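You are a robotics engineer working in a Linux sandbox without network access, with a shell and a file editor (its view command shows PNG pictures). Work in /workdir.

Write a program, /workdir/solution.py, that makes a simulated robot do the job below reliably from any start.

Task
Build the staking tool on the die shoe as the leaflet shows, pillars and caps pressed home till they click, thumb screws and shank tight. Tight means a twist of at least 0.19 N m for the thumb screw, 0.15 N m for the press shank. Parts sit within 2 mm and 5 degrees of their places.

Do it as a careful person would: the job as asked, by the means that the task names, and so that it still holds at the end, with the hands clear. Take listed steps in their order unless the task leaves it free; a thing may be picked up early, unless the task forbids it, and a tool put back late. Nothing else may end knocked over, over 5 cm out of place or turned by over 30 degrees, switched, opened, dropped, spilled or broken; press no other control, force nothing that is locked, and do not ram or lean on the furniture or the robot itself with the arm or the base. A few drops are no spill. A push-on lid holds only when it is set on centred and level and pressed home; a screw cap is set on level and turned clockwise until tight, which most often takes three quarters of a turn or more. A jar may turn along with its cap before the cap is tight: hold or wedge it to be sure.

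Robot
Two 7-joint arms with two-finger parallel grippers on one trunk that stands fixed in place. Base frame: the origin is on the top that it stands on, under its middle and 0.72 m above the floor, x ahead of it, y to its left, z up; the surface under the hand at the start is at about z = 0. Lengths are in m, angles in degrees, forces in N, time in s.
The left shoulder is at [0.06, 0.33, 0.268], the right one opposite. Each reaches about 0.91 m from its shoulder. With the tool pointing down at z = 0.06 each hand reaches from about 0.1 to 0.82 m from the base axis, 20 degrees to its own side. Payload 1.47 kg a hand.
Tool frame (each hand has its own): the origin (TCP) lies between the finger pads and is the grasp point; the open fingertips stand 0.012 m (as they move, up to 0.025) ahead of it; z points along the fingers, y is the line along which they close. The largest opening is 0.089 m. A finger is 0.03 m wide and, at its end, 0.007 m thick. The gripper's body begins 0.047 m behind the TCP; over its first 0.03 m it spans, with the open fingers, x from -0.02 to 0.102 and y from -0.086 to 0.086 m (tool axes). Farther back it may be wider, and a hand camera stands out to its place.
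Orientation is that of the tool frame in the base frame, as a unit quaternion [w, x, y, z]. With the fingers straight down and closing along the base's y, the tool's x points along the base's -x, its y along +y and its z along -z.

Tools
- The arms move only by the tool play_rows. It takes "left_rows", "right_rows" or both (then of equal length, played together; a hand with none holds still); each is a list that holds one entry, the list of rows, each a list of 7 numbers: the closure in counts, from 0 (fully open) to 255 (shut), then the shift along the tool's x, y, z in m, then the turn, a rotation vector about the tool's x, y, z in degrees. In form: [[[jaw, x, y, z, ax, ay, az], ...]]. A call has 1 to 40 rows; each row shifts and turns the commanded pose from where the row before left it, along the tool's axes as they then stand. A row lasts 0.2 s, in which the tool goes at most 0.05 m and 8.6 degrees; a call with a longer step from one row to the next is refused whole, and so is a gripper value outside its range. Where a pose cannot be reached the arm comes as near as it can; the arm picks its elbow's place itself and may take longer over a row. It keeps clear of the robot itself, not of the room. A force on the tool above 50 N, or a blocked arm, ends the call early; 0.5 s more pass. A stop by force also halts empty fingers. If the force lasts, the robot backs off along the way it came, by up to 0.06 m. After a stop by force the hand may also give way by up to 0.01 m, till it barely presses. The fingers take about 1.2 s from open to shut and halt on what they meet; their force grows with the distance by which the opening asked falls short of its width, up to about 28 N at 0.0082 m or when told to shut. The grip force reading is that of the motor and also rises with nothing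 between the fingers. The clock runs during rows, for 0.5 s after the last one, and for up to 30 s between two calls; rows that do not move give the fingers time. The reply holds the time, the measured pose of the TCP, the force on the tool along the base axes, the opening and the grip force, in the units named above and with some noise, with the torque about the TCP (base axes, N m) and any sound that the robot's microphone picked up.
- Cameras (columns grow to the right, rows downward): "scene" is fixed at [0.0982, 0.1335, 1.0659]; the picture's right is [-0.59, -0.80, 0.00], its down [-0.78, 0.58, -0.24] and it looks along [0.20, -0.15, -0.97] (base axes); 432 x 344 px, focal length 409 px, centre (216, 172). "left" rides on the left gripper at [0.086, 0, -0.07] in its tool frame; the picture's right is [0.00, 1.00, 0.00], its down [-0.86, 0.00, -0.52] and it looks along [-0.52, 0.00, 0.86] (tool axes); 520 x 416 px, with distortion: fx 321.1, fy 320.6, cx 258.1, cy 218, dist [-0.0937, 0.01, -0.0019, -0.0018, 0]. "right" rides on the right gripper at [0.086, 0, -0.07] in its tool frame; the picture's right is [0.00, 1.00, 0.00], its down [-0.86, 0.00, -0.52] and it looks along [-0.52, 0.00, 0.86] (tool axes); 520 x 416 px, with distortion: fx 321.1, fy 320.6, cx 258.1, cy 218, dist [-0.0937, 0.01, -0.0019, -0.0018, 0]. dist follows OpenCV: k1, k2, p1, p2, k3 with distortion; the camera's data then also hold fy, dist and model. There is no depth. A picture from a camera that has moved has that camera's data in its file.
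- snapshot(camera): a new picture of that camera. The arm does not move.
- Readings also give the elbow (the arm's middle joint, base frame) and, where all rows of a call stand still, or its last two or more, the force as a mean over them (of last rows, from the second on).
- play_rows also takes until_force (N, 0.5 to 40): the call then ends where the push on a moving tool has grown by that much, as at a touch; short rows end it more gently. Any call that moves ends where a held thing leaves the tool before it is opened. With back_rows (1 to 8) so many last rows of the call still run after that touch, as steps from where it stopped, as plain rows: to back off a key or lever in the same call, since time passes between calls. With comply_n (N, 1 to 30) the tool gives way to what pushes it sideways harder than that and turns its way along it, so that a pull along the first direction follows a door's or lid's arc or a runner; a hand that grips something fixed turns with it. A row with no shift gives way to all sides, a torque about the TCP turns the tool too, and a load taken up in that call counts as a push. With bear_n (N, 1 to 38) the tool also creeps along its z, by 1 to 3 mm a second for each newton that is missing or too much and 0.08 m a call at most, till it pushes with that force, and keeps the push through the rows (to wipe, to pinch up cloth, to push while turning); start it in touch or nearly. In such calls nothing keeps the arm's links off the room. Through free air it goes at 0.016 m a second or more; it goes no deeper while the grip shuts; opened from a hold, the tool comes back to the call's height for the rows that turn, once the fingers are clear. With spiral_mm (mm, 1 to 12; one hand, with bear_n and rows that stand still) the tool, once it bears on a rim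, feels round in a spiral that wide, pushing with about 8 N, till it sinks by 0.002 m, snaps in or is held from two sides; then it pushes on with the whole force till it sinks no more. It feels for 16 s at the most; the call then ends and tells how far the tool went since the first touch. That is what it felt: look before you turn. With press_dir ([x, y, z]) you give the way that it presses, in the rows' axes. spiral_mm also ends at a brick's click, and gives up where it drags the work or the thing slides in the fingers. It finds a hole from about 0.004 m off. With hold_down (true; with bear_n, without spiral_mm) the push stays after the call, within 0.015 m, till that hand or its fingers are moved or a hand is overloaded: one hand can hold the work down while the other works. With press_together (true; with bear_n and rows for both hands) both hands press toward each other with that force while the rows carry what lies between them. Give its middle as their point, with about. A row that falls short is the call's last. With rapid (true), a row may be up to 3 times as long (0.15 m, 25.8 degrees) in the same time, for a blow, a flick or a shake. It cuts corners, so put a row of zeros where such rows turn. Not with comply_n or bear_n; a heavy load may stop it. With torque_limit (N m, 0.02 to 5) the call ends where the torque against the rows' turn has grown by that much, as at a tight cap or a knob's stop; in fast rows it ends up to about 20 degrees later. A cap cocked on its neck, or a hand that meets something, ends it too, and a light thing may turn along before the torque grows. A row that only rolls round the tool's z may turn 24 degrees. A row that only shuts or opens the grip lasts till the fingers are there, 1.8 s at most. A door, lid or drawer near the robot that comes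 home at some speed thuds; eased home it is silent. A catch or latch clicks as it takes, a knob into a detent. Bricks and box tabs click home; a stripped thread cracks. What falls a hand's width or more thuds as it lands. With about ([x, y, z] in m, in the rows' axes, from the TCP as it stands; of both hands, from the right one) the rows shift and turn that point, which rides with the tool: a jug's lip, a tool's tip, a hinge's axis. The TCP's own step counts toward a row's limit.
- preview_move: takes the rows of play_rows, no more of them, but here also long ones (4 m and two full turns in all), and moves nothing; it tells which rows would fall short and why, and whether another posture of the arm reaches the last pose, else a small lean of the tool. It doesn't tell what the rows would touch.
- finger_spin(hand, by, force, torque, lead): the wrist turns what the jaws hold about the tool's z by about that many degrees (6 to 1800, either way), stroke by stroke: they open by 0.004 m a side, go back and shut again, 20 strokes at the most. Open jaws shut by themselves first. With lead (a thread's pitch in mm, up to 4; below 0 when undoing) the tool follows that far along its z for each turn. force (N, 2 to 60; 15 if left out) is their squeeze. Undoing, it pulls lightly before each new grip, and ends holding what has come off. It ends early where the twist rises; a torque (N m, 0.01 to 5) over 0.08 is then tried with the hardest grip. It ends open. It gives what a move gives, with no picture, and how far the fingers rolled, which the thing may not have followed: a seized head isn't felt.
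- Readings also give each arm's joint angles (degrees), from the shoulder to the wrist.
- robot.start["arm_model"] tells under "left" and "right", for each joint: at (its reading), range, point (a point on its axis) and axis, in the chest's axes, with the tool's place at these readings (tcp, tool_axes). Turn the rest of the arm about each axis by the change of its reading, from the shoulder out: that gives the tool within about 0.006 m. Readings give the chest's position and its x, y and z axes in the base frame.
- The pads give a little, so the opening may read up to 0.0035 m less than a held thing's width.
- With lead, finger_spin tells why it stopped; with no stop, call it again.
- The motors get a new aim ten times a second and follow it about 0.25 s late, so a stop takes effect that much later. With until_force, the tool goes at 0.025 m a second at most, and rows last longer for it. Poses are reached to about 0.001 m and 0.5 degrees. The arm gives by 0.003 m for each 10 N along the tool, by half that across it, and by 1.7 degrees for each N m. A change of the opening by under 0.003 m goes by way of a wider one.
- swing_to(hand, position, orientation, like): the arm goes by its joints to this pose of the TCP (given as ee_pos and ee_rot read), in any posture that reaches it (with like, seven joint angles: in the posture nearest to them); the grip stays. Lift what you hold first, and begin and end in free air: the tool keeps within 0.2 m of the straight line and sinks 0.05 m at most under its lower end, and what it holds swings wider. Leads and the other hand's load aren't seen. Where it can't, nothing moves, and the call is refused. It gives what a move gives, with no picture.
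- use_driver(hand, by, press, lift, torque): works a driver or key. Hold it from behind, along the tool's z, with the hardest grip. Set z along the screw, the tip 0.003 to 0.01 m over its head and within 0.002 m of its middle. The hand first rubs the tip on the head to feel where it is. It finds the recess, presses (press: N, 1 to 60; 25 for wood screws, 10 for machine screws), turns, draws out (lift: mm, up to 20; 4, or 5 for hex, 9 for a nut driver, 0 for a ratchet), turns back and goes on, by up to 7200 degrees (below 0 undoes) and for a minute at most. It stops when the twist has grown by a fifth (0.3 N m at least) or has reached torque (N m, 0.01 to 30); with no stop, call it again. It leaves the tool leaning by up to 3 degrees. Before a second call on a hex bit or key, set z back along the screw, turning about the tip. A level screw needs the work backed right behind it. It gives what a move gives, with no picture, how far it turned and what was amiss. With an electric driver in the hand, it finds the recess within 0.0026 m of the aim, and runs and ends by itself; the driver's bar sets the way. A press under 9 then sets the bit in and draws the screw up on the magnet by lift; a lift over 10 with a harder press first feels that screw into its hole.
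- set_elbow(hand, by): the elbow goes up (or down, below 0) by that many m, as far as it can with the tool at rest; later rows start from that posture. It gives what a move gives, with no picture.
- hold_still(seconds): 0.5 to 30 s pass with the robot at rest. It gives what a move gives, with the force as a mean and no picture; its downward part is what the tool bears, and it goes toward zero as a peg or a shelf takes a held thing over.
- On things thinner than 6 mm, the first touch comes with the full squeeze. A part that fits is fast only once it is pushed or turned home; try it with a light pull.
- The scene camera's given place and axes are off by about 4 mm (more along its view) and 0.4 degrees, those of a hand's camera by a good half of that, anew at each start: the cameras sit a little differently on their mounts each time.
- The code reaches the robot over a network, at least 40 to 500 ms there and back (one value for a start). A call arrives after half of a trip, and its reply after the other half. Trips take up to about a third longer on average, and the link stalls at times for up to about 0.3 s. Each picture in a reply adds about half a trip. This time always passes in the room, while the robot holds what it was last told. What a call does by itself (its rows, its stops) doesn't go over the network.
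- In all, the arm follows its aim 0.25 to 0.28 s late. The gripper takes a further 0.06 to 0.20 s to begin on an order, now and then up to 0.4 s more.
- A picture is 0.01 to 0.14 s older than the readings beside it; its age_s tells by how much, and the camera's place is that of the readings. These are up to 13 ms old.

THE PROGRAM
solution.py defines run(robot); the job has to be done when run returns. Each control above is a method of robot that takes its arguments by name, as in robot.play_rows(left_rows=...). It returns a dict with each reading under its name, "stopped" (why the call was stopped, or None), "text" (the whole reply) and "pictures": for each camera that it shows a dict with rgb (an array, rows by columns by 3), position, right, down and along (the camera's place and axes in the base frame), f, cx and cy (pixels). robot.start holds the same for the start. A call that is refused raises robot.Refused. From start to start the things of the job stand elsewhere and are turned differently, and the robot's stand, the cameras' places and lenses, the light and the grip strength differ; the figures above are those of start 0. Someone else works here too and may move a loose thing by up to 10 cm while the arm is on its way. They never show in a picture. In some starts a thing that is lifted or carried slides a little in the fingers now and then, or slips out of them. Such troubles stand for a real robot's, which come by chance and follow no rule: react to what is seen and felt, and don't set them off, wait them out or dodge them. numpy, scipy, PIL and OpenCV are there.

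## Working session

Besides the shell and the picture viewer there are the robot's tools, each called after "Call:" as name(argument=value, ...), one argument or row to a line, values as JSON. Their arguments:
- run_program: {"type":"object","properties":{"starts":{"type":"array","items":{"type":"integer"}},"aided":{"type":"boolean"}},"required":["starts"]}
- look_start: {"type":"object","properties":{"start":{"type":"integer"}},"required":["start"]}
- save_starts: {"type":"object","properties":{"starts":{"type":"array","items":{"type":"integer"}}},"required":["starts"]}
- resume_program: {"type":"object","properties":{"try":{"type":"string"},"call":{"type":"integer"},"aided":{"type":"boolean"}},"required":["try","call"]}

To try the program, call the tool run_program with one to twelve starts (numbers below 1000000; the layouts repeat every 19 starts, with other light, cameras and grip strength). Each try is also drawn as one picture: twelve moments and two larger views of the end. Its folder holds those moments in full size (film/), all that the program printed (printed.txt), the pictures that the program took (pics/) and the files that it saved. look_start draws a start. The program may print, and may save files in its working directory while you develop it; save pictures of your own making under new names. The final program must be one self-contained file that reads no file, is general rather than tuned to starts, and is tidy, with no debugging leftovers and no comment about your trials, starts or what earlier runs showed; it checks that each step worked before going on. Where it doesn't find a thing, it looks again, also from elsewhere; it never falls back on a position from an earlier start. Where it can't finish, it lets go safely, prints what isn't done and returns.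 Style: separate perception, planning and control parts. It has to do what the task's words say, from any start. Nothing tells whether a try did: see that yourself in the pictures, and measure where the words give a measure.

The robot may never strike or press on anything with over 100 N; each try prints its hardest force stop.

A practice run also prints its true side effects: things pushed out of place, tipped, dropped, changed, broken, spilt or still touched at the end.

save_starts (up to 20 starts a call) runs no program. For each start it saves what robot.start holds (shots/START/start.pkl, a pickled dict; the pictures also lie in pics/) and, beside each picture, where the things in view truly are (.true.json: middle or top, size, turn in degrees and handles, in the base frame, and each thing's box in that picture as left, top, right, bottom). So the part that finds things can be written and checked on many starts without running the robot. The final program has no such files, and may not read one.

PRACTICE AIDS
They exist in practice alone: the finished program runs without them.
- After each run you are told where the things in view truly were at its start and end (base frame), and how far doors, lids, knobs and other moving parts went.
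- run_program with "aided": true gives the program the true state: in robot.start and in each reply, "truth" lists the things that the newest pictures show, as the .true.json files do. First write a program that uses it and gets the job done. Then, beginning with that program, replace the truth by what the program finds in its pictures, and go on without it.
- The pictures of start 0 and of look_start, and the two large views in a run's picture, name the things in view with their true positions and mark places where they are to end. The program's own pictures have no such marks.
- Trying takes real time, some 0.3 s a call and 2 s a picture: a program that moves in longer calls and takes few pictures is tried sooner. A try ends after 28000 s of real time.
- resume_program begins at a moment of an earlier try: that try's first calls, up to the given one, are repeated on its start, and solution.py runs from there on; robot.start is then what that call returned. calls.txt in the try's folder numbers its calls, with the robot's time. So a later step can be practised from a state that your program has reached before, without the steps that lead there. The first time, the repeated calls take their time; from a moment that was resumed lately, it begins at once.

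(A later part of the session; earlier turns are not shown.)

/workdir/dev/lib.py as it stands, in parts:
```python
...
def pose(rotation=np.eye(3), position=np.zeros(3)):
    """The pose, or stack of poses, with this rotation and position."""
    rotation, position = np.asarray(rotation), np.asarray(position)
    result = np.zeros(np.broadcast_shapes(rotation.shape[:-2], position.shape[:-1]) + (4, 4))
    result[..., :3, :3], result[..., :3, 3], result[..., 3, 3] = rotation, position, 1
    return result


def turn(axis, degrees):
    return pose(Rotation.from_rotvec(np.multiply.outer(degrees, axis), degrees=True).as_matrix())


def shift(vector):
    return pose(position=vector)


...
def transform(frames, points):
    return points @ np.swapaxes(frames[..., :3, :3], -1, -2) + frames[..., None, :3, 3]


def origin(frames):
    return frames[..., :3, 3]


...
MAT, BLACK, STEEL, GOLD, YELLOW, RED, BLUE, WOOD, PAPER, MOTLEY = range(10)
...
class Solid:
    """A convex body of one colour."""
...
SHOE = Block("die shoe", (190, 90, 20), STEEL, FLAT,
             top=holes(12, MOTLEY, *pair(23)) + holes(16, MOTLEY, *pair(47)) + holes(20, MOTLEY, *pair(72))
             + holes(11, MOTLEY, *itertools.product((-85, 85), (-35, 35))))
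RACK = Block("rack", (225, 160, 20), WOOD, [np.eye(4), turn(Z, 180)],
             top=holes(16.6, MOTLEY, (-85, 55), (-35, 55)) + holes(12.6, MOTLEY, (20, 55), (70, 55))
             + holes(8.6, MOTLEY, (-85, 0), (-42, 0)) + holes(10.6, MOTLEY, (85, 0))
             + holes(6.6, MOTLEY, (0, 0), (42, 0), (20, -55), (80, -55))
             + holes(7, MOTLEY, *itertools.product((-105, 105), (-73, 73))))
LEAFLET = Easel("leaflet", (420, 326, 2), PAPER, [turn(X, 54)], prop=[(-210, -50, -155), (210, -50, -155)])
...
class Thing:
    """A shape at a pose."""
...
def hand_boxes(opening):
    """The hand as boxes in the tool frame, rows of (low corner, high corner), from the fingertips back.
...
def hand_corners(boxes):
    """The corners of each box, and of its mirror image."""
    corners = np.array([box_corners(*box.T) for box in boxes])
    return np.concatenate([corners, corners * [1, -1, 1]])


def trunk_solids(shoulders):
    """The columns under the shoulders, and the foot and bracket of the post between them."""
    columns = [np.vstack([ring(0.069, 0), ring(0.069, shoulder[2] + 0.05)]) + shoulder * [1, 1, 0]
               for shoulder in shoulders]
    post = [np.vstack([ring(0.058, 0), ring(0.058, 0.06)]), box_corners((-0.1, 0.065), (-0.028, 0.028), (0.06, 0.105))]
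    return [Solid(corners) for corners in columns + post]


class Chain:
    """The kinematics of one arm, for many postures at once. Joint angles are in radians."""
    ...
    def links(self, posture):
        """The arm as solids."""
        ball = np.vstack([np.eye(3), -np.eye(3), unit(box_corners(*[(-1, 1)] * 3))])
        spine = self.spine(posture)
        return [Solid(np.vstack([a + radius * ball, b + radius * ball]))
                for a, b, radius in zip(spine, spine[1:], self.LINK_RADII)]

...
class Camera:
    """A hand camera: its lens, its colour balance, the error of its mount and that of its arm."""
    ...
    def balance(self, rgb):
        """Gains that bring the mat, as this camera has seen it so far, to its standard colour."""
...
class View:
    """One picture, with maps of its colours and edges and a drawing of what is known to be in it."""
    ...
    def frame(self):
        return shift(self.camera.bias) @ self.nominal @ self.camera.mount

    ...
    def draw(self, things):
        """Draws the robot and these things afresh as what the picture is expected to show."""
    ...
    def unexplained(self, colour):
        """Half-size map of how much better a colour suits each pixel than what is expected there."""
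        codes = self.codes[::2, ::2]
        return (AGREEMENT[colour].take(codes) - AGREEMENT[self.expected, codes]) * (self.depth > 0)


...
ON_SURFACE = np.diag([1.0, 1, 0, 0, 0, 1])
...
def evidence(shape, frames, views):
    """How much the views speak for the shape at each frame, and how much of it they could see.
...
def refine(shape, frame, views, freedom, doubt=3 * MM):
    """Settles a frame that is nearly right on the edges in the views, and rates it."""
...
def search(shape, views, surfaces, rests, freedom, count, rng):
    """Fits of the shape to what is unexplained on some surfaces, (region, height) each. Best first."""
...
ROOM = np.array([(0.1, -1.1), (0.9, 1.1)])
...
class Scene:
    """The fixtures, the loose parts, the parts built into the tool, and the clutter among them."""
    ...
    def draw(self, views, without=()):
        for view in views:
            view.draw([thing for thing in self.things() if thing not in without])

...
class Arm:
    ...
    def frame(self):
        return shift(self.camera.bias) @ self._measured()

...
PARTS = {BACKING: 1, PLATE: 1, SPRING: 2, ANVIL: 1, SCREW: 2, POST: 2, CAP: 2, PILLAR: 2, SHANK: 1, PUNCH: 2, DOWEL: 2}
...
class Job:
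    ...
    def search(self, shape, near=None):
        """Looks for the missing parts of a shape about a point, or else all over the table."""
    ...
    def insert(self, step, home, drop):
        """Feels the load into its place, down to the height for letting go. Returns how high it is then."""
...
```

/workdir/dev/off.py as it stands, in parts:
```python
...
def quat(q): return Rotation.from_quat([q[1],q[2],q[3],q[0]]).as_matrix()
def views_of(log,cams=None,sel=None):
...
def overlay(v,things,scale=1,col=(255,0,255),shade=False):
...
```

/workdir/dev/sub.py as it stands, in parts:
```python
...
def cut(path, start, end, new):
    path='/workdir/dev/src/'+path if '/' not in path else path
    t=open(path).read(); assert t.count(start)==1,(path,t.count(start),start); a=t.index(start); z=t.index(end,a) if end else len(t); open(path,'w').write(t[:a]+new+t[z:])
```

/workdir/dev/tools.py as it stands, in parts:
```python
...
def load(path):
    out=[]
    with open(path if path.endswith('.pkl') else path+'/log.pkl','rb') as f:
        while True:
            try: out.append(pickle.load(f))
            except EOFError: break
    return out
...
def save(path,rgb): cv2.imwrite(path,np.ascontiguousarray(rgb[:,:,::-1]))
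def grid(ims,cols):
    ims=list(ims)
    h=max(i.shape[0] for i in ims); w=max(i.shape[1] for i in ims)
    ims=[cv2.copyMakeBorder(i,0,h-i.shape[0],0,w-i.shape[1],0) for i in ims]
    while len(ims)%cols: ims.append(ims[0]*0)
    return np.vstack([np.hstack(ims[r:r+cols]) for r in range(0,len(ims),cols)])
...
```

```bash
cd /workdir; for s in 0 1 5 17; do echo "=== $s"; cat runs/011_start$s/out.txt | cut -c1-600; done
```

```text
=== 0
[20 34s c8]     find_fixtures leaflet[619 -48 132] t54 y-90.1 leaflet[621 724 132] t54 y-86.0 rack[372 203  10] t0 y-90.0 shoe[322 -49  10] t0 y89.9
[78 125s c27]     take_stock 24 views: plate[ 282 -351    8] t0 plate[ 431 -345    6] t0
[78 125s c32]     calibrate leaflet[619 -48 132] t54 leaflet[621 724 132] t54 rack[368 201  10] t0 shoe[318 -49  10] t0[array([ 1. ,  2.9,  2. , -0.1,  0.2, -0.2, -0.1,  0. , -0.5]), array([-1.5,  1.3, -0.2, -0.1,  0. , -0.1,  0.1, -0. ,  0. ])]
[78 125s c73]     take_stock 24 views: plate[ 280 -349    8] t0 plate[ 429 -344    6] t0 spring[192 -13  24] t0 spring[ 299 -456   24] t0 block[424  -8   8] t0 screw[254 117  20] t0 screw[460 127  20] t0 post[ 416 -142   29] t0 post[490 263  29] t0 cap[ 184 -161    8] t0 cap[  69 -193    8] t0 pillar[423 285  50] t0 pillar[423 235  46] t0 shank[198 -68  28] t0 punch[460  55   4] t86 punch[210 368   4] t86 pin[295 334  15] t0 pin[535 535   4] t90
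[83 166s c75] lean 0 0.01 0.0097 True model lowest -0.12343369856651284 all -0.12343369856651284 [-0.4, 0.1, 0.8]
Traceback (most recent call last):
  File "solution.py", line 1387, in call
    reply = getattr(self.robot, control)(**arguments)
  File "solution.py", line 1953, in g
    rep = f(**k); s.n += 1; s.t = rep.get('time_s', s.t); out = dict(rep)
Refused: it found no way there; nothing moved

The above exception was the direct cause of the following exception:

Traceback (most recent call last):
  File "solution.py", line 2008, in run
    globals().get('experiment', lambda job: job.run())(job)
    ~~~~~~~~~~~~~~~~~~~~~~~~~~~~~~~~~~~~~~~~~~~~~~~~~~^^^^^
  File "solution.py", line 2027, in experiment
    cell.travel(r); arm=cell.arm; arm.move(r.frame)
    ~~~~~~~~~~~^^^
  File "solution.py", line 1578, in travel
    self._cross(self.arm, reach, load)
    ~~~~~~~~~~~^^^^^^^^^^^^^^^^^^^^^^^
  File "solution.py", line 1590, in _cross
    arm.swing(stop)
    ~~~~~~~~~^^^^^^
  File "solution.py", line 1484, in swing
    self._check(self.link.call("swing_to", hand=self.side, position=origin(goal).tolist(), orientation=[w, x, y, z],
                ~~~~~~~~~~~~~~^^^^^^^^^^^^^^^^^^^^^^^^^^^^^^^^^^^^^^^^^^^^^^^^^^^^^^^^^^^^^^^^^^^^^^^^^^^^^^^^^^^^^^
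  File "solution.py", line 1389, in call
    raise Mishap(f"the robot refused: {refusal}") from refusal
<run_path>.Mishap: the robot refused: it found no way there; nothing moved
[85 168s c75] end; rss MB 308
=== 1
[19 30s c8]     find_fixtures rack[366 452  10] t0 y-90.0 shoe[317 202  10] t0 y90.4
[33 53s c13]     find_fixtures leaflet[624 982 132] t54 y-89.9 leaflet[580 116 132] t54 y-93.9 rack[366 452  10] t0 y-89.8 shoe[317 202  10] t0 y90.4
[91 138s c32]     take_stock 24 views: plate[378  37   8] t0 plate[ 504 -199    6] t0
[91 138s c37]     calibrate leaflet[624 982 132] t54 leaflet[580 116 132] t54 rack[367 450  10] t0 shoe[317 200  10] t0[array([ 0.6,  0.2,  0.1,  0.1,  0.1,  0.1, -0.1, -0.1, -0.7]), array([-0.6,  1.6, -6. ,  0. ,  0. ,  0. ,  0.1,  0.1,  0.1])]
[91 138s c77]     take_stock 24 views: plate[379  35   8] t0 plate[ 504 -200    6] t0 spring[303  35  24] t0 spring[173  -8  24] t0 block[406 -64   8] t0 screw[376 253  20] t0 screw[429 234  20] t0 post[204 448  29] t0 post[557 561  29] t0 cap[214  72   8] t0 cap[154 186   8] t0 pillar[422 485  50] t0 pillar[422 535  46] t0 shank[489 397  13] t90 punch[451 150   4] t86 punch[200 208   4] t86 pin[239 376  15] t0 pin[592 367  15] t0
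[101 191s c80] lean 0 0.01 0.01 True model lowest -0.5503646099504316 all -0.5503646099504316 [0.1, 0.2, 1.5]
[113 216s c81] lean 15 0.01 0.0097 True model lowest 0.34807050747579643 all 0.34807050747579643 [0.0, -0.3, 0.8]
[119 225s c81] lean 30 0.01 0.0097 True model lowest 0.3901309701171071 all 0.3901309701171071 [-0.9, -1.0, 0.8]
[125 234s c81] lean 45 0.01 0.0097 True model lowest 0.33121703230366495 all -9.352448868382119 [0.2, -0.1, 0.8]
[137 258s c82] lean -15 0.01 0.0103 True model lowest -0.4083135551713225 all -0.4083135551713225 [0.2, 0.0, 1.6]
[144 270s c82] lean 0 0.04 0.0404 True model lowest -0.522217247297653 all -0.522217247297653 [0.4, 1.1, 0.3]
[151 282s c82] lean 0 0.0 0.0003 True model lowest -0.45465186734267027 all -0.45465186734267027 [0.7, -0.3, 0.6]
[152 282s c82] end; rss MB 310
=== 5
[18 30s c8]     find_fixtures leaflet[574 147 132] t54 y-90.9 leaflet[565 923 132] t54 y-90.1 rack[316 402  10] t0 y90.5 shoe[265 153  10] t0 y88.1
[76 108s c28]     take_stock 24 views: plate[139 130   8] t0 plate[ 370 -110    6] t0
[76 108s c34]     calibrate leaflet[574 147 132] t54 leaflet[565 923 132] t54 rack[319 400  10] t0 shoe[268 149  10] t0[array([ 1.9, -3.7,  2.4,  0. ,  0.2, -0. ,  0.2,  0.1,  0. ]), array([-1. ,  1.4,  2. , -0.2,  0. ,  0.1, -0.2, -0.1,  0.3])]
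[76 108s c74]     take_stock 24 views: plate[137 129   8] t0 plate[ 367 -108    6] t0 spring[283 -22  24] t0 spring[115 -59  24] t0 block[ 285 -344    8] t0 screw[179 298  20] t0 screw[269 268   9] t72 post[435 358  29] t0 post[193 508  29] t0 cap[345  87   8] t0 cap[ 328 -199    8] t0 pillar[374 435  50] t0 pillar[373 485  46] t0 shank[398 576  28] t0 punch[402  26   4] t86 punch[429 121   4] t86 pin[383  88  15] t0 pin[238 520  15] t0
[85 157s c76] lean 0 0.01 0.0101 True model lowest 0.48301511953906945 all 0.48301511953906945 [0.1, 0.9, 0.5]
[91 166s c76] lean 15 0.01 0.0101 True model lowest 0.4877321645378567 all 0.4877321645378567 [-0.3, 0.2, -0.1]
[97 176s c76] lean 30 0.01 0.0101 True model lowest 0.4701443418940153 all 0.4701443418940153 [0.3, 0.0, -0.2]
[103 185s c77] lean 45 0.01 0.0101 True model lowest 0.2901548663670553 all -9.54802474126093 [0.0, 0.0, 0.5]
[110 197s c77] lean -15 0.01 0.01 True model lowest 0.45890438239439 all 0.45890438239439 [0.4, 1.2, 0.0]
[117 209s c77] lean 0 0.04 0.04 True model lowest 0.5497213210109257 all 0.5497213210109257 [-1.2, 0.8, 0.4]
[124 220s c77] lean 0 0.0 0.0 True model lowest 0.29444328729782976 all 0.29444328729782976 [-0.6, 0.0, 1.4]
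[125 221s c77] end; rss MB 307
=== 17
[18 28s c8]     find_fixtures leaflet[577 896 132] t54 y-90.0 rack[318 401  10] t0 y-89.6 shoe[268 150  10] t0 y90.0
[76 112s c24]     take_stock 24 views: plate[ 217 -272    8] t0 plate[415  36   6] t0
[76 112s c29]     calibrate leaflet[577 896 132] t54 rack[317 400  10] t0 shoe[267 150  10] t0[array([-0.8,  2.3,  3.2,  0.2,  0.1, -0. , -0.1, -0.1, -0.4]), array([-3.3,  1.2,  0.9,  0. ,  0.2, -0. ,  0.1,  0.1, -0. ])]
[76 112s c68]     take_stock 24 views: plate[ 217 -269    8] t0 plate[415  39   6] t0 spring[390 164  24] t0 spring[ 130 -187   24] t0 block[ 272 -113    8] t0 screw[157  73  20] t0 screw[500 461  20] t0 post[326 102  29] t0 post[318 442  29] t0 cap[ 436 -179    8] t0 cap[82  8  8] t0 pillar[372 435  46] t0 pillar[372 485  46] t0 shank[317  30  28] t0 punch[361 214   4] t86 punch[183 285   4] t86 pin[443 284  15] t0 pin[136 265  15] t0
[85 161s c70] lean 0 0.01 0.01 True model lowest 0.480187256937905 all 0.480187256937905 [-0.1, -0.4, 0.8]
[91 170s c70] lean 15 0.01 0.01 True model lowest 0.39401461116180675 all 0.39401461116180675 [0.7, 0.6, -0.3]
[97 180s c71] lean 30 0.01 0.01 True model lowest 0.2327418489931378 all 0.2327418489931378 [0.6, -0.1, 1.2]
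[103 189s c71] lean 45 0.01 0.01 True model lowest 0.28945230680172196 all -10.023056379164622 [0.2, -0.1, 0.5]
[115 211s c71] lean -15 0.01 0.0102 True model lowest -0.16839409460253987 all -0.16839409460253987 [0.1, 0.3, 0.3]
[122 224s c71] lean 0 0.04 0.0405 True model lowest -0.11385405996133802 all -0.11385405996133802 [-0.1, 1.1, 0.3]
[129 235s c72] lean 0 0.0 0.0 True model lowest -0.36371798393372223 all -0.36371798393372223 [-0.1, 1.1, 0.9]
[130 236s c72] end; rss MB 278
```

```bash
cd /workdir; cat dev/off.py dev/tools.py dev/build.py dev/sub.py; cat tmp/p1.py; ls runs/011_start0 runs/011_start0/pics | head -60; tail -8 runs/011_start0/calls.txt | cut -c1-400
```

```text
import sys,time,pickle; sys.path.insert(0,'/workdir/dev')
from lib import *
from tools import load,grid,save
np.set_printoptions(precision=2,suppress=True,linewidth=160)
def quat(q): return Rotation.from_quat([q[1],q[2],q[3],q[0]]).as_matrix()
def views_of(log,cams=None,sel=None):
    st=log[0][2]; ch={s:Chain(st,s) for s in ('left','right')}
    cams=cams or {s:Camera(st['pictures'][s]) for s in ch}
    out=[]; last=st
    for i,(n,k,r) in enumerate(log):
        if 'left_ee_pos' in r or 'right_ee_pos' in r: last={**last,**r}
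        if n=='snapshot' and k['camera']!='scene' and (sel is None or i in sel):
            sol=[]
            for s in ch: sol+=ch[s].solids(np.radians(last[s+'_joint angles']),pose(quat(last[s+'_ee_rot']),last[s+'_ee_pos']),last[s+'_opening'])
            v=View(r['pictures'][k['camera']],cams[k['camera']],sol); v.i=i; v.truth=r.get('truth',[]); v.last=last; v.side=k['camera']; out.append(v)
    return out,cams
def overlay(v,things,scale=1,col=(255,0,255),shade=False):
    im=cv2.resize(v.image,None,fx=scale,fy=scale,interpolation=cv2.INTER_CUBIC)
    if shade:
        m=cv2.resize(((v.expected==MOTLEY)|(v.depth<0)).astype(np.uint8),im.shape[1::-1],interpolation=cv2.INTER_NEAREST)>0
        im[m]=(im[m]*0.7+np.array([60,0,60])).astype(np.uint8)
    for t in things:
        spun,_,seen=t.shape.face(t.frame[None],origin(v.frame))
        P=transform(spun[0],t.shape.edges.points)[seen[0]]
        uv,d=v.project(P)
        for (a,b),z in zip((uv+0.5)*scale-0.5,d):
            if z>0.03 and 0<=a<im.shape[1]-1 and 0<=b<im.shape[0]-1: im[int(round(b)),int(round(a))]=col
    return im
def crop(v,things,centre,half=0.04,out=260,**k):
    uv,d=v.project(np.array([centre])); h=half*FOCAL/d[0]; s=out/(2*h)
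    M=np.array([[s,0,out/2-s*uv[0,0]],[0,s,out/2-s*uv[0,1]]])
    im=cv2.warpAffine(v.image,M,(out,out),flags=cv2.INTER_CUBIC)
    for t in things:
        spun,_,seen=t.shape.face(t.frame[None],origin(v.frame))
        q,_=v.project(transform(spun[0],t.shape.edges.points)[seen[0]])
        for a,b in q@M[:,:2].T+M[:,2]:
            if 0<=a<out-1 and 0<=b<out-1: im[int(round(b)),int(round(a))]=(255,0,255)
    return im
def alltruth(log,name):
    return np.array(sorted({tuple(t['centre'])+(t['tilt'],t['yaw']) for n,k,r in log for t in r.get('truth',[]) if t['name']==name})).reshape(-1,5)
import pickle, numpy as np, cv2, json, glob, os
def load(path):
    out=[]
    with open(path if path.endswith('.pkl') else path+'/log.pkl','rb') as f:
        while True:
            try: out.append(pickle.load(f))
            except EOFError: break
    return out
def pics(log):
    return [(i,c,p) for i,(n,k,r) in enumerate(log) for c,p in r.get('pictures',{}).items()]
def proj(p,X):
    R=np.array([p['right'],p['down'],p['along']]); c=(np.asarray(X)-p['position'])@R.T
    x=c[...,0]/c[...,2]; y=c[...,1]/c[...,2]
    k1,k2,p1,p2,_=p.get('dist',np.zeros(5)); r=x*x+y*y; g=1+k1*r+k2*r*r
    return np.stack([p['f']*(x*g+2*p1*x*y+p2*(r+2*x*x))+p['cx'],p.get('fy',p['f'])*(y*g+p1*(r+2*y*y)+2*p2*x*y)+p['cy']],-1)
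def ortho(p,c,z,w,h,res,yaw=0):
    a=np.radians(yaw); ex=np.array([np.cos(a),np.sin(a),0]); ey=np.array([-np.sin(a),np.cos(a),0])
    u,v=np.meshgrid(np.arange(-w/2,w/2,res),np.arange(-h/2,h/2,res))
    X=np.array([c[0],c[1],z])-u[...,None]*ey-v[...,None]*ex
    q=proj(p,X).astype(np.float32)
    return cv2.remap(p['rgb'],q[...,0],q[...,1],cv2.INTER_CUBIC)
def save(path,rgb): cv2.imwrite(path,np.ascontiguousarray(rgb[:,:,::-1]))
def grid(ims,cols):
    ims=list(ims)
    h=max(i.shape[0] for i in ims); w=max(i.shape[1] for i in ims)
    ims=[cv2.copyMakeBorder(i,0,h-i.shape[0],0,w-i.shape[1],0) for i in ims]
    while len(ims)%cols: ims.append(ims[0]*0)
    return np.vstack([np.hstack(ims[r:r+cols]) for r in range(0,len(ims),cols)])
def plane(p,o,eu,ev,ur,vr,res,gridmm=10,gain=1.0):
    """Picture p seen on the plane o+u*eu+v*ev (v up), with a grid."""
    u,v=np.meshgrid(np.arange(ur[0],ur[1],res),np.arange(vr[1],vr[0],-res))
    X=np.array(o)+u[...,None]*np.array(eu)+v[...,None]*np.array(ev)
    q=proj(p,X).astype(np.float32)
    im=cv2.remap(p['rgb'],q[...,0],q[...,1],cv2.INTER_CUBIC)
    im=(255*(im/255.)**(1/gain)).astype(np.uint8)
    ov=im.copy()
    if gridmm:
        for a in range(int(np.ceil(ur[0]*1000/gridmm))*gridmm,int(ur[1]*1000)+1,gridmm):
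            x=int(round((a/1000-ur[0])/res)); cv2.line(ov,(x,0),(x,9999),(255,0,0) if a==0 else (255,255,0),1)
            if a%(2*gridmm)==0: cv2.putText(im,str(a),(x+1,10),0,0.35,(255,0,255),1); cv2.putText(ov,str(a),(x+1,10),0,0.35,(255,0,255),1)
        for a in range(int(np.ceil(vr[0]*1000/gridmm))*gridmm,int(vr[1]*1000)+1,gridmm):
            y=int(round((vr[1]-a/1000)/res)); cv2.line(ov,(0,y),(9999,y),(255,0,0) if a==0 else (255,255,0),1)
            if a%(2*gridmm)==0: cv2.putText(im,str(a),(1,y-1),0,0.35,(255,0,255),1); cv2.putText(ov,str(a),(1,y-1),0,0.35,(255,0,255),1)
    return cv2.addWeighted(im,0.72,ov,0.28,0)
def corr(p,m):
    from scipy.spatial.transform import Rotation as Rot
    m=np.array(m)*np.array([1e-3]*3+[np.pi/180]*3)
    R=np.array([p['right'],p['down'],p['along']]).T
    R2=R@Rot.from_rotvec(m[3:6]).as_matrix()
    q=dict(p); q['position']=p['position']+R@m[:3]; q['right'],q['down'],q['along']=R2.T
    return q
M0={'left':[1.488,3.228,2.4,0.042,0.053,0.705],'right':[-1.979,1.816,0.346,-0.001,0.075,0.714]}
import sys,glob
src=sorted(glob.glob('/workdir/dev/src/*.py'))
out=sys.argv[1] if len(sys.argv)>1 else '/workdir/dev/lib.py'
text=''.join(open(f).read() for f in src).rstrip()+'\n'
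for extra in sys.argv[2:]: text+='\n\n'+open(extra).read()
open(out,'w').write(text)
def sub(path, old, new):
    path='/workdir/dev/src/'+path if '/' not in path else path
    t=open(path).read(); assert t.count(old)==1,(path,t.count(old),old); open(path,'w').write(t.replace(old,new))
def cut(path, start, end, new):
    path='/workdir/dev/src/'+path if '/' not in path else path
    t=open(path).read(); assert t.count(start)==1,(path,t.count(start),start); a=t.index(start); z=t.index(end,a) if end else len(t); open(path,'w').write(t[:a]+new+t[z:])
import sys; sys.path.insert(0,'/workdir/dev')
from ref import *
s=int(sys.argv[1])
start=pickle.load(open(f'shots/{s}/start.pkl','rb'))
chains={k:Chain(start,k) for k in ('left','right')}
scene=Scene()
ts,m=pickle.load(open(f'/workdir/tmp/ref{s}.pkl','rb'))
for n,F in ts:
    (scene.fixtures if n in (SHOE.name,RACK.name) else scene.loose).append(Thing(ALL[n],F)) if n!='leaflet' else 0
shoe=scene.all_of(SHOE)[0]
scene.fixtures.append(Thing(LEAFLET,shift([shoe.position[0]+0.309,shoe.position[1],0.133])@turn(Z,-90)@turn(X,54)))
t=time.time(); P=Planner(chains,scene); print('init',time.time()-t,len(P.trunk),np.degrees(P.parks['left'].posture))
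class J: pass
j=J(); j.scene=scene
def lean(F): return angle_between(F[:3,2],-Z)
def show(r): return '%s c%.1f lean%.0f op%.0f q%s'%(r.side[0],r.cost,lean(r.frame),r.opening*1000,np.degrees(r.posture).round().astype(int))
for step in LOWER_STEPS+SCREW_STEPS+[SHANK_STEP]+CAP_STEPS:
    parts=[p for p in scene.loose if p.shape is step.shape]
    b=Job.berth(j,step)
    if not parts: scene.built.append(Thing(step.shape,b.frame)); print(step.shape.name,'absent'); continue
    part=parts[0]; t=time.time()
    v=P.view(part.position,0.22,25,{k:P.parks[k].posture for k in chains}); tv=time.time()-t; t=time.time()
    plan=P.transfer(part,b,'left'); tp=time.time()-t
    print(step.shape.name,(part.position*1000).round(),'tilt%.0f'%angle_between(part.axis,Z),'tv%.1f tp%.1f'%(tv,tp),'view',v and '%s %.1f'%(v.side,v.cost))
    if plan is None:
        t=time.time(); j.planner=P; j.cell=J(); j.cell.arm=J(); j.cell.arm.side='left'; plan=Job.restage(j,part); print('   RESTAGE',time.time()-t)
    if plan:
        g=plan.grip; tip=transform(g.tool,tip_reach(g.width)*Z[None])[0]
        scene.loose.remove(part)
        t=time.time(); r=P.route(plan.pick,plan.place,Thing(part.shape,inverse(g.tool)))
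        print('   cost %.1f grip c%.1f tip%s w%.0f drop%.1f | %s | %s | route %.1fs'%(plan.cost,g.cost,(tip*1000).round(1)[[0,2]],g.width*1000,plan.drop*1000,show(plan.pick),show(plan.place),time.time()-t), r and [round(x.frame[2,3]*1000) for x in r])
    scene.built.append(Thing(step.shape,b.frame))
runs/011_start0:
calls.txt
film
film.png
log.pkl
out.txt
pics
printed.txt
solution.py

runs/011_start0/pics:
000_left.json
000_left.png
000_right.json
000_right.png
000_scene.json
000_scene.png
010_left.json
010_left.png
012_left.json
012_left.png
015_left.json
015_left.png
023_right.json
023_right.png
025_right.json
025_right.png
029_right.json
029_right.png
031_right.json
031_right.png
034_right.json
034_right.png
036_right.json
036_right.png
038_right.json
038_right.png
041_right.json
041_right.png
045_right.json
045_right.png
047_right.json
047_right.png
050_right.json
050_right.png
052_right.json
052_right.png
055_right.json
055_right.png
057_right.json
057_right.png
066_left.json
066_left.png
069_left.json
069_left.png
071_left.json
071_left.png
074_left.json
074_left.png
076_left.json
78 125.3 s snapshot
79 157.3 s play_rows
80 159.0 s swing_to
81 159.2 s preview_move
82 160.6 s play_rows
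83 165.8 s play_rows
84 166.9 s play_rows
85 168.5 s play_rows
```

```bash
cd /workdir; export OMP_NUM_THREADS=1 OPENBLAS_NUM_THREADS=1
python - <<'E'
import sys; sys.path.insert(0,'dev')
from sub import *
cut('dev/off.py','def views_of','def overlay','''def views_of(log,cams=None,sel=None):
    st=log[0][2]; ch={s:Chain(st,s) for s in ('left','right')}
    cams=cams or {s:Camera(st['pictures'][s]) for s in ch}
    trunk=trunk_solids(c.shoulder for c in ch.values())
    out=[]; last=st
    for i,(n,k,r) in enumerate(log):
        if 'left_ee_pos' in r or 'right_ee_pos' in r: last={**last,**r}
        if n=='snapshot' and k['camera']!='scene' and (sel is None or i in sel):
            sol=list(trunk)
            for s in ch:
                fr=shift(cams[s].bias)@pose(quat(last[s+'_ee_rot']),last[s+'_ee_pos'])
                sol+=ch[s].links(np.radians(last[s+'_joint angles']))+[Solid(b) for b in transform(fr,hand_corners(hand_boxes(last[s+'_opening'])))]
            v=View(r['pictures'][k['camera']],cams[k['camera']],sol); v.i=i; v.truth=r.get('truth',[]); v.last=last; v.side=k['camera']; v.state=r.get('state'); out.append(v)
    return out,cams
SHAPES={s.name:s for s in list(PARTS)+[SHOE,RACK,LEAFLET]}
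def cams_at(log,i):
    st=log[0][2]; cams={s:Camera(st['pictures'][s]) for s in ('left','right')}
    for n,k,r in log[:i]:
        if n=='snapshot': cams[k['camera']].balance(r['pictures'][k['camera']]['rgb'])
    state=[r['state'] for n,k,r in log[:i+1] if 'state' in r][-1]
    for s in cams: cams[s].mount,cams[s].bias=state['cams'][s]
    return cams
def scene_of(state):
    sc=Scene()
    for n,f,kind in state['things']: getattr(sc,kind).append(Thing(SHAPES[n],f.copy()))
    return sc
''')
E
python dev/build.py
cat > tmp/a1.py <<'E'
import sys; sys.path.insert(0,'/workdir/dev')
from off import *
ims=[]
for s in (1,17):
    log=load(f'runs/011_start{s}')
    vs,c=views_of(log,sel=range(20))
    ims+= [cv2.resize(v.image,None,fx=.62,fy=.62,interpolation=cv2.INTER_AREA) for v in vs[:5]]
    print([(v.i,origin(v.frame)) for v in vs])
save('tmp/a.png',grid(ims,5))
log=load('runs/011_start0')
for n,k,r in log[-6:]: print(n,str(k)[:300],r.get('right_joint angles'),r.get('right_ee_pos'))
E
python tmp/a1.py
```

```text
[(7, array([0.35, 0.81, 0.5 ])), (9, array([0.54, 0.43, 0.5 ])), (11, array([0.54, 0.01, 0.5 ])), (17, array([ 0.55, -0.01,  0.5 ])), (19, array([ 0.56, -0.42,  0.5 ]))]
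[(6, array([0.35, 0.81, 0.5 ])), (8, array([0.49, 0.49, 0.5 ])), (10, array([0.57, 0.08, 0.5 ])), (16, array([ 0.55, -0.01,  0.5 ])), (18, array([ 0.56, -0.42,  0.5 ]))]
swing_to {'hand': 'left', 'position': [0.24012270037907826, -0.2400075267039463, 0.13533808164666272], 'orientation': [0.0, -0.4999999999999999, 0.8660254037844386, 0.0], 'like': [72.47184313247804, 29.540436221008388, 0.0011346227296613668, 92.43129711706808, 0.0004081985433373361, 58.028730658755336, -47.5 [-67.2, -14.5, 0.6, 112.4, 0.0, 82.1, -96.5] [0.2206, -0.7, 0.3476]
preview_move {'left_rows': [[[226, 0.0, 0.0, 0.016, 0.0, 0.0, 0.0], [226, 0.0, 0.0, 0.016, 0.0, 0.0, 0.0], [226, 0.0, 0.0, 0.016, 0.0, 0.0, 0.0], [226, 0.0, 0.0, 0.016, 0.0, 0.0, 0.0], [226, 0.0, 0.0, 0.016, 0.0, 0.0, 0.0]]]} None None
play_rows {'left_rows': [[[226, 0.0, 0.0, 0.020000000000000004, 0.0, 0.0, 0.0], [226, 0.0, 0.0, 0.020000000000000004, 0.0, 0.0, 0.0], [226, 0.0, 0.0, 0.01999999999999999, 0.0, 0.0, 0.0], [226, 0.0, 0.0, 0.020000000000000004, 0.0, 0.0, 0.0]]]} [-67.2, -14.5, 0.6, 112.4, 0.0, 82.1, -96.5] [0.2208, -0.6998, 0.3476]
play_rows {'left_rows': [[[226, 0.0, 0.0, 0.0014516129032258046, 0.0, 0.0, 0.0], [226, 0.0, 0.0, 0.0014516129032258046, 0.0, 0.0, 0.0], [226, 0.0, 0.0, 0.0014516129032258115, 0.0, 0.0, 0.0], [226, 0.0, 0.0, 0.0014516129032258046, 0.0, 0.0, 0.0], [226, 0.0, 0.0, 0.0014516129032258046, 0.0, 0.0, 0.0], [226, 0.0 [-67.2, -14.5, 0.6, 112.4, 0.0, 82.1, -96.5] [0.2208, -0.6998, 0.3475]
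play_rows {'left_rows': [[[226, 0.0, 0.0, -0.015000000000000003, 0.0, 0.0, 0.0], [226, 0.0, 0.0, -0.015, 0.0, 0.0, 0.0]]]} [-67.2, -14.5, 0.6, 112.4, 0.0, 82.1, -96.5] [0.2208, -0.6998, 0.3475]
play_rows {'left_rows': [[[226, 0.0, 0.0, -0.020009520411665677, 0.0, 0.0, 0.0], [226, 0.0, 0.0, -0.02000952041166569, 0.0, 0.0, 0.0], [226, 0.0, 0.0, -0.020009520411665677, 0.0, 0.0, 0.0], [226, 0.0, 0.0, -0.020009520411665677, 0.0, 0.0, 0.0]]]} [-67.2, -14.5, 0.6, 112.4, 0.0, 82.1, -96.5] [0.2208, -0.6998, 0.3475]
```

View /workdir/tmp/a.png

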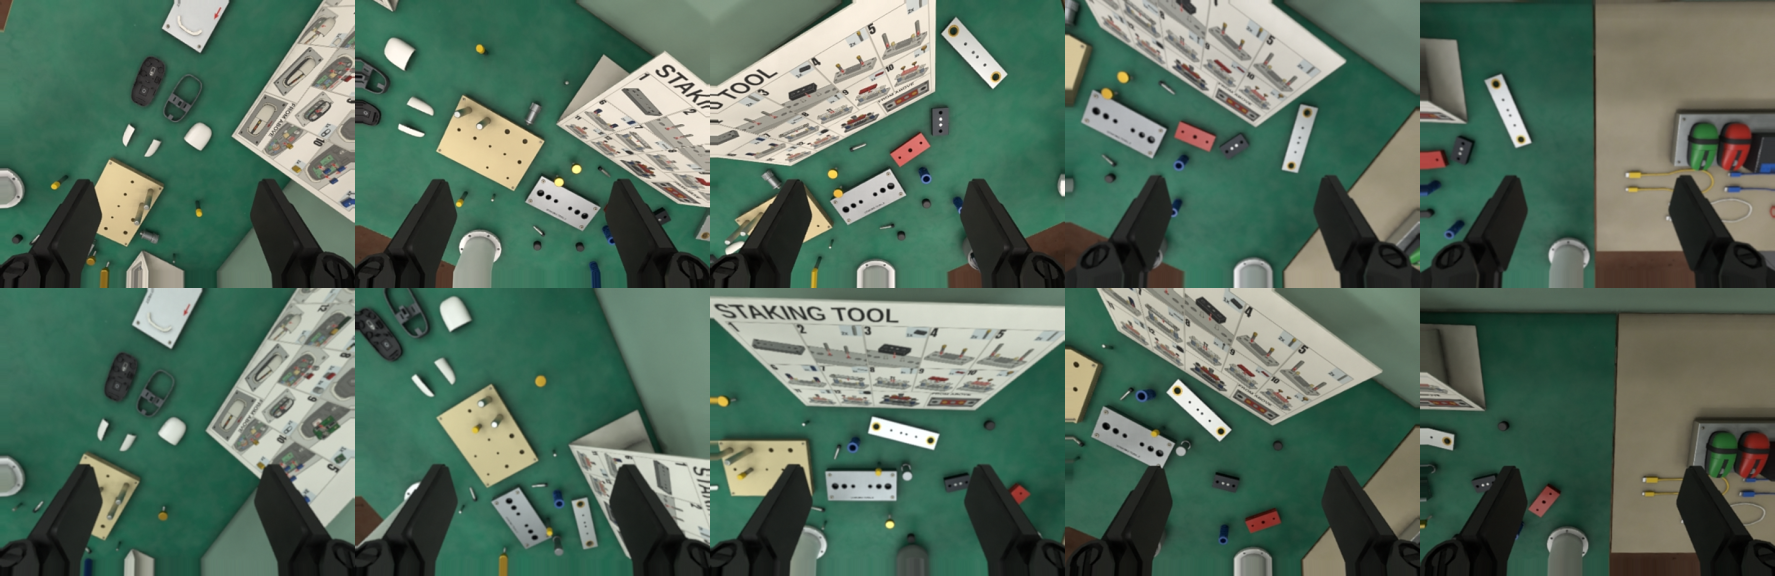

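```bash
cd /workdir; export OMP_NUM_THREADS=1 OPENBLAS_NUM_THREADS=1
cat > tmp/a2.py <<'E'
import sys; sys.path.insert(0,'/workdir/dev')
from off import *
rng=np.random.default_rng(0)
for s,shoe in ((0,(.318,-.05)),(1,(.317,.2)),(5,(.268,.15)),(17,(.268,.15))):
    log=load(f'runs/011_start{s}')
    vs,c=views_of(log,sel=range(22))
    vs=vs[:5]
    for v in vs: v.draw([])
    F=shift([shoe[0]+.309,shoe[1],.133])@turn(Z,-90)@turn(X,54)
    f=refine(LEAFLET,F,vs,ON_SURFACE); print(s,'true',origin(f.frame),f.merit,f.quality,[evidence(LEAFLET,f.frame[None],[v]) for v in vs])
    for f in search(LEAFLET,vs,[(ROOM,0)],LEAFLET.rests,ON_SURFACE,2,rng): print('   ',origin(f.frame)*1000,np.degrees(np.arctan2(f.frame[1,0],f.frame[0,0])),f.merit,f.quality)
    if s==17:
        save('tmp/a.png',grid([overlay(v,[Thing(LEAFLET,F)]) for v in vs[1:4]]+[cv2.resize(np.dstack([np.uint8(127+127*v.unexplained(PAPER))]*3),None,fx=2,fy=2) for v in vs[1:4]],3))
E
python tmp/a2.py
```

```text
0 true [ 0.63 -0.05  0.13] 0.6848777669400603 0.5519660722281821 [(array([0.]), array([0.])), (array([0.17]), array([0.26])), (array([0.25]), array([0.49])), (array([0.31]), array([0.54])), (array([0.18]), array([0.28]))]
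    [629.66 -49.39 132.46] -90.20901134275692 0.6703022561256572 0.5432022304902956
    [620.67 719.45 132.46] -84.93430082237577 0.12708275577123698 0.2621593080797781
    [631.58 930.45 132.46] -88.05246478771927 0.011024388434742044 0.1421298798101782
    [ 242.85 -914.82  132.46] -91.17948590894447 -0.01092983146513941 -0.06083517682240775
    [ 330.84 -838.27  132.46] -79.32605350851868 -0.05926997283425797 -0.33004023430193286
    [ 302.5  -764.34  132.46] -109.48796043094505 -0.09222505069753656 -0.2093609034997328
1 true [0.63 0.2  0.13] -1.064255065796814 -0.5429133733505496 [(array([-0.11]), array([0.12])), (array([-0.17]), array([0.54])), (array([-0.23]), array([0.49])), (array([-0.35]), array([0.3])), (array([0.]), array([0.]))]
    [569.43 122.4  132.46] -97.54228559764238 0.2397904165316248 0.26714575070101215
    [612.48 911.14 132.46] -89.01444667180381 0.1414936429916301 0.33707069454273625
    [ 178.55 -933.    132.46] -99.44928071587391 -1.399831575099597e-07 -1.399831575099597e-06
    [ 323.02 1080.42  132.46] -91.36683513567594 -0.061279501044861316 -0.09641075021881874
    [ 519.2  1096.63  132.46] -80.50048066741084 -0.10324192002864023 -0.12136162224222634
    [550.67 892.3  132.46] -107.65389095971828 -0.11003478726959832 0.0026802950348409245
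5 true [0.58 0.15 0.13] 0.19747746224333873 0.24713052131041302 [(array([0.05]), array([0.1])), (array([-0.06]), array([0.56])), (array([0.34]), array([0.59])), (array([0.12]), array([0.45])), (array([0.01]), array([0.07]))]
    [569.62 910.73 132.46] -88.44011123153604 0.25563965133132877 0.45661088889068197
    [568.1  149.95 132.46] -92.64412161411819 0.22473735074389695 0.25996875136429165
    [ 202.31 -990.96  132.46] -103.14626965928377 -0.01214622371847845 -0.003696055221941141
    [ 262.95 1046.97  132.46] -77.72090967238773 -0.02609123523134689 0.027370682399420004
    [861.66 684.42 132.46] -76.78508592245514 -0.06926437667536074 -0.11463485154282334
    [793.8  662.33 132.46] -97.47778260338633 -0.09890868023149915 -0.08085349873345535
17 true [0.58 0.15 0.13] 0.19171958096812022 0.2544477607491377 [(array([-0.02]), array([0.1])), (array([0.11]), array([0.44])), (array([0.25]), array([0.56])), (array([0.15]), array([0.44])), (array([-0.06]), array([0.05]))]
    [560.29 920.03 132.46] -89.85725919117216 0.2877343537763547 0.5736544260100538
    [854.88 704.78 132.46] -86.32484726998425 -0.000859400057253143 0.10253494984257751
    [ 207.85 -949.5   132.46] -100.44566085242742 -0.008552866077228048 -0.01815334254651865
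    [ 300.43 1046.41  132.46] -90.36676039458673 -0.022560481623444123 0.04459431453772216
    [660.27 815.14 132.46] -73.9495174132395 -0.07929522422274668 -0.01094834332921999
    [ 593.79 1081.56  132.46] -110.8238796851056 -0.12061503575811389 -0.15982314717828336
```

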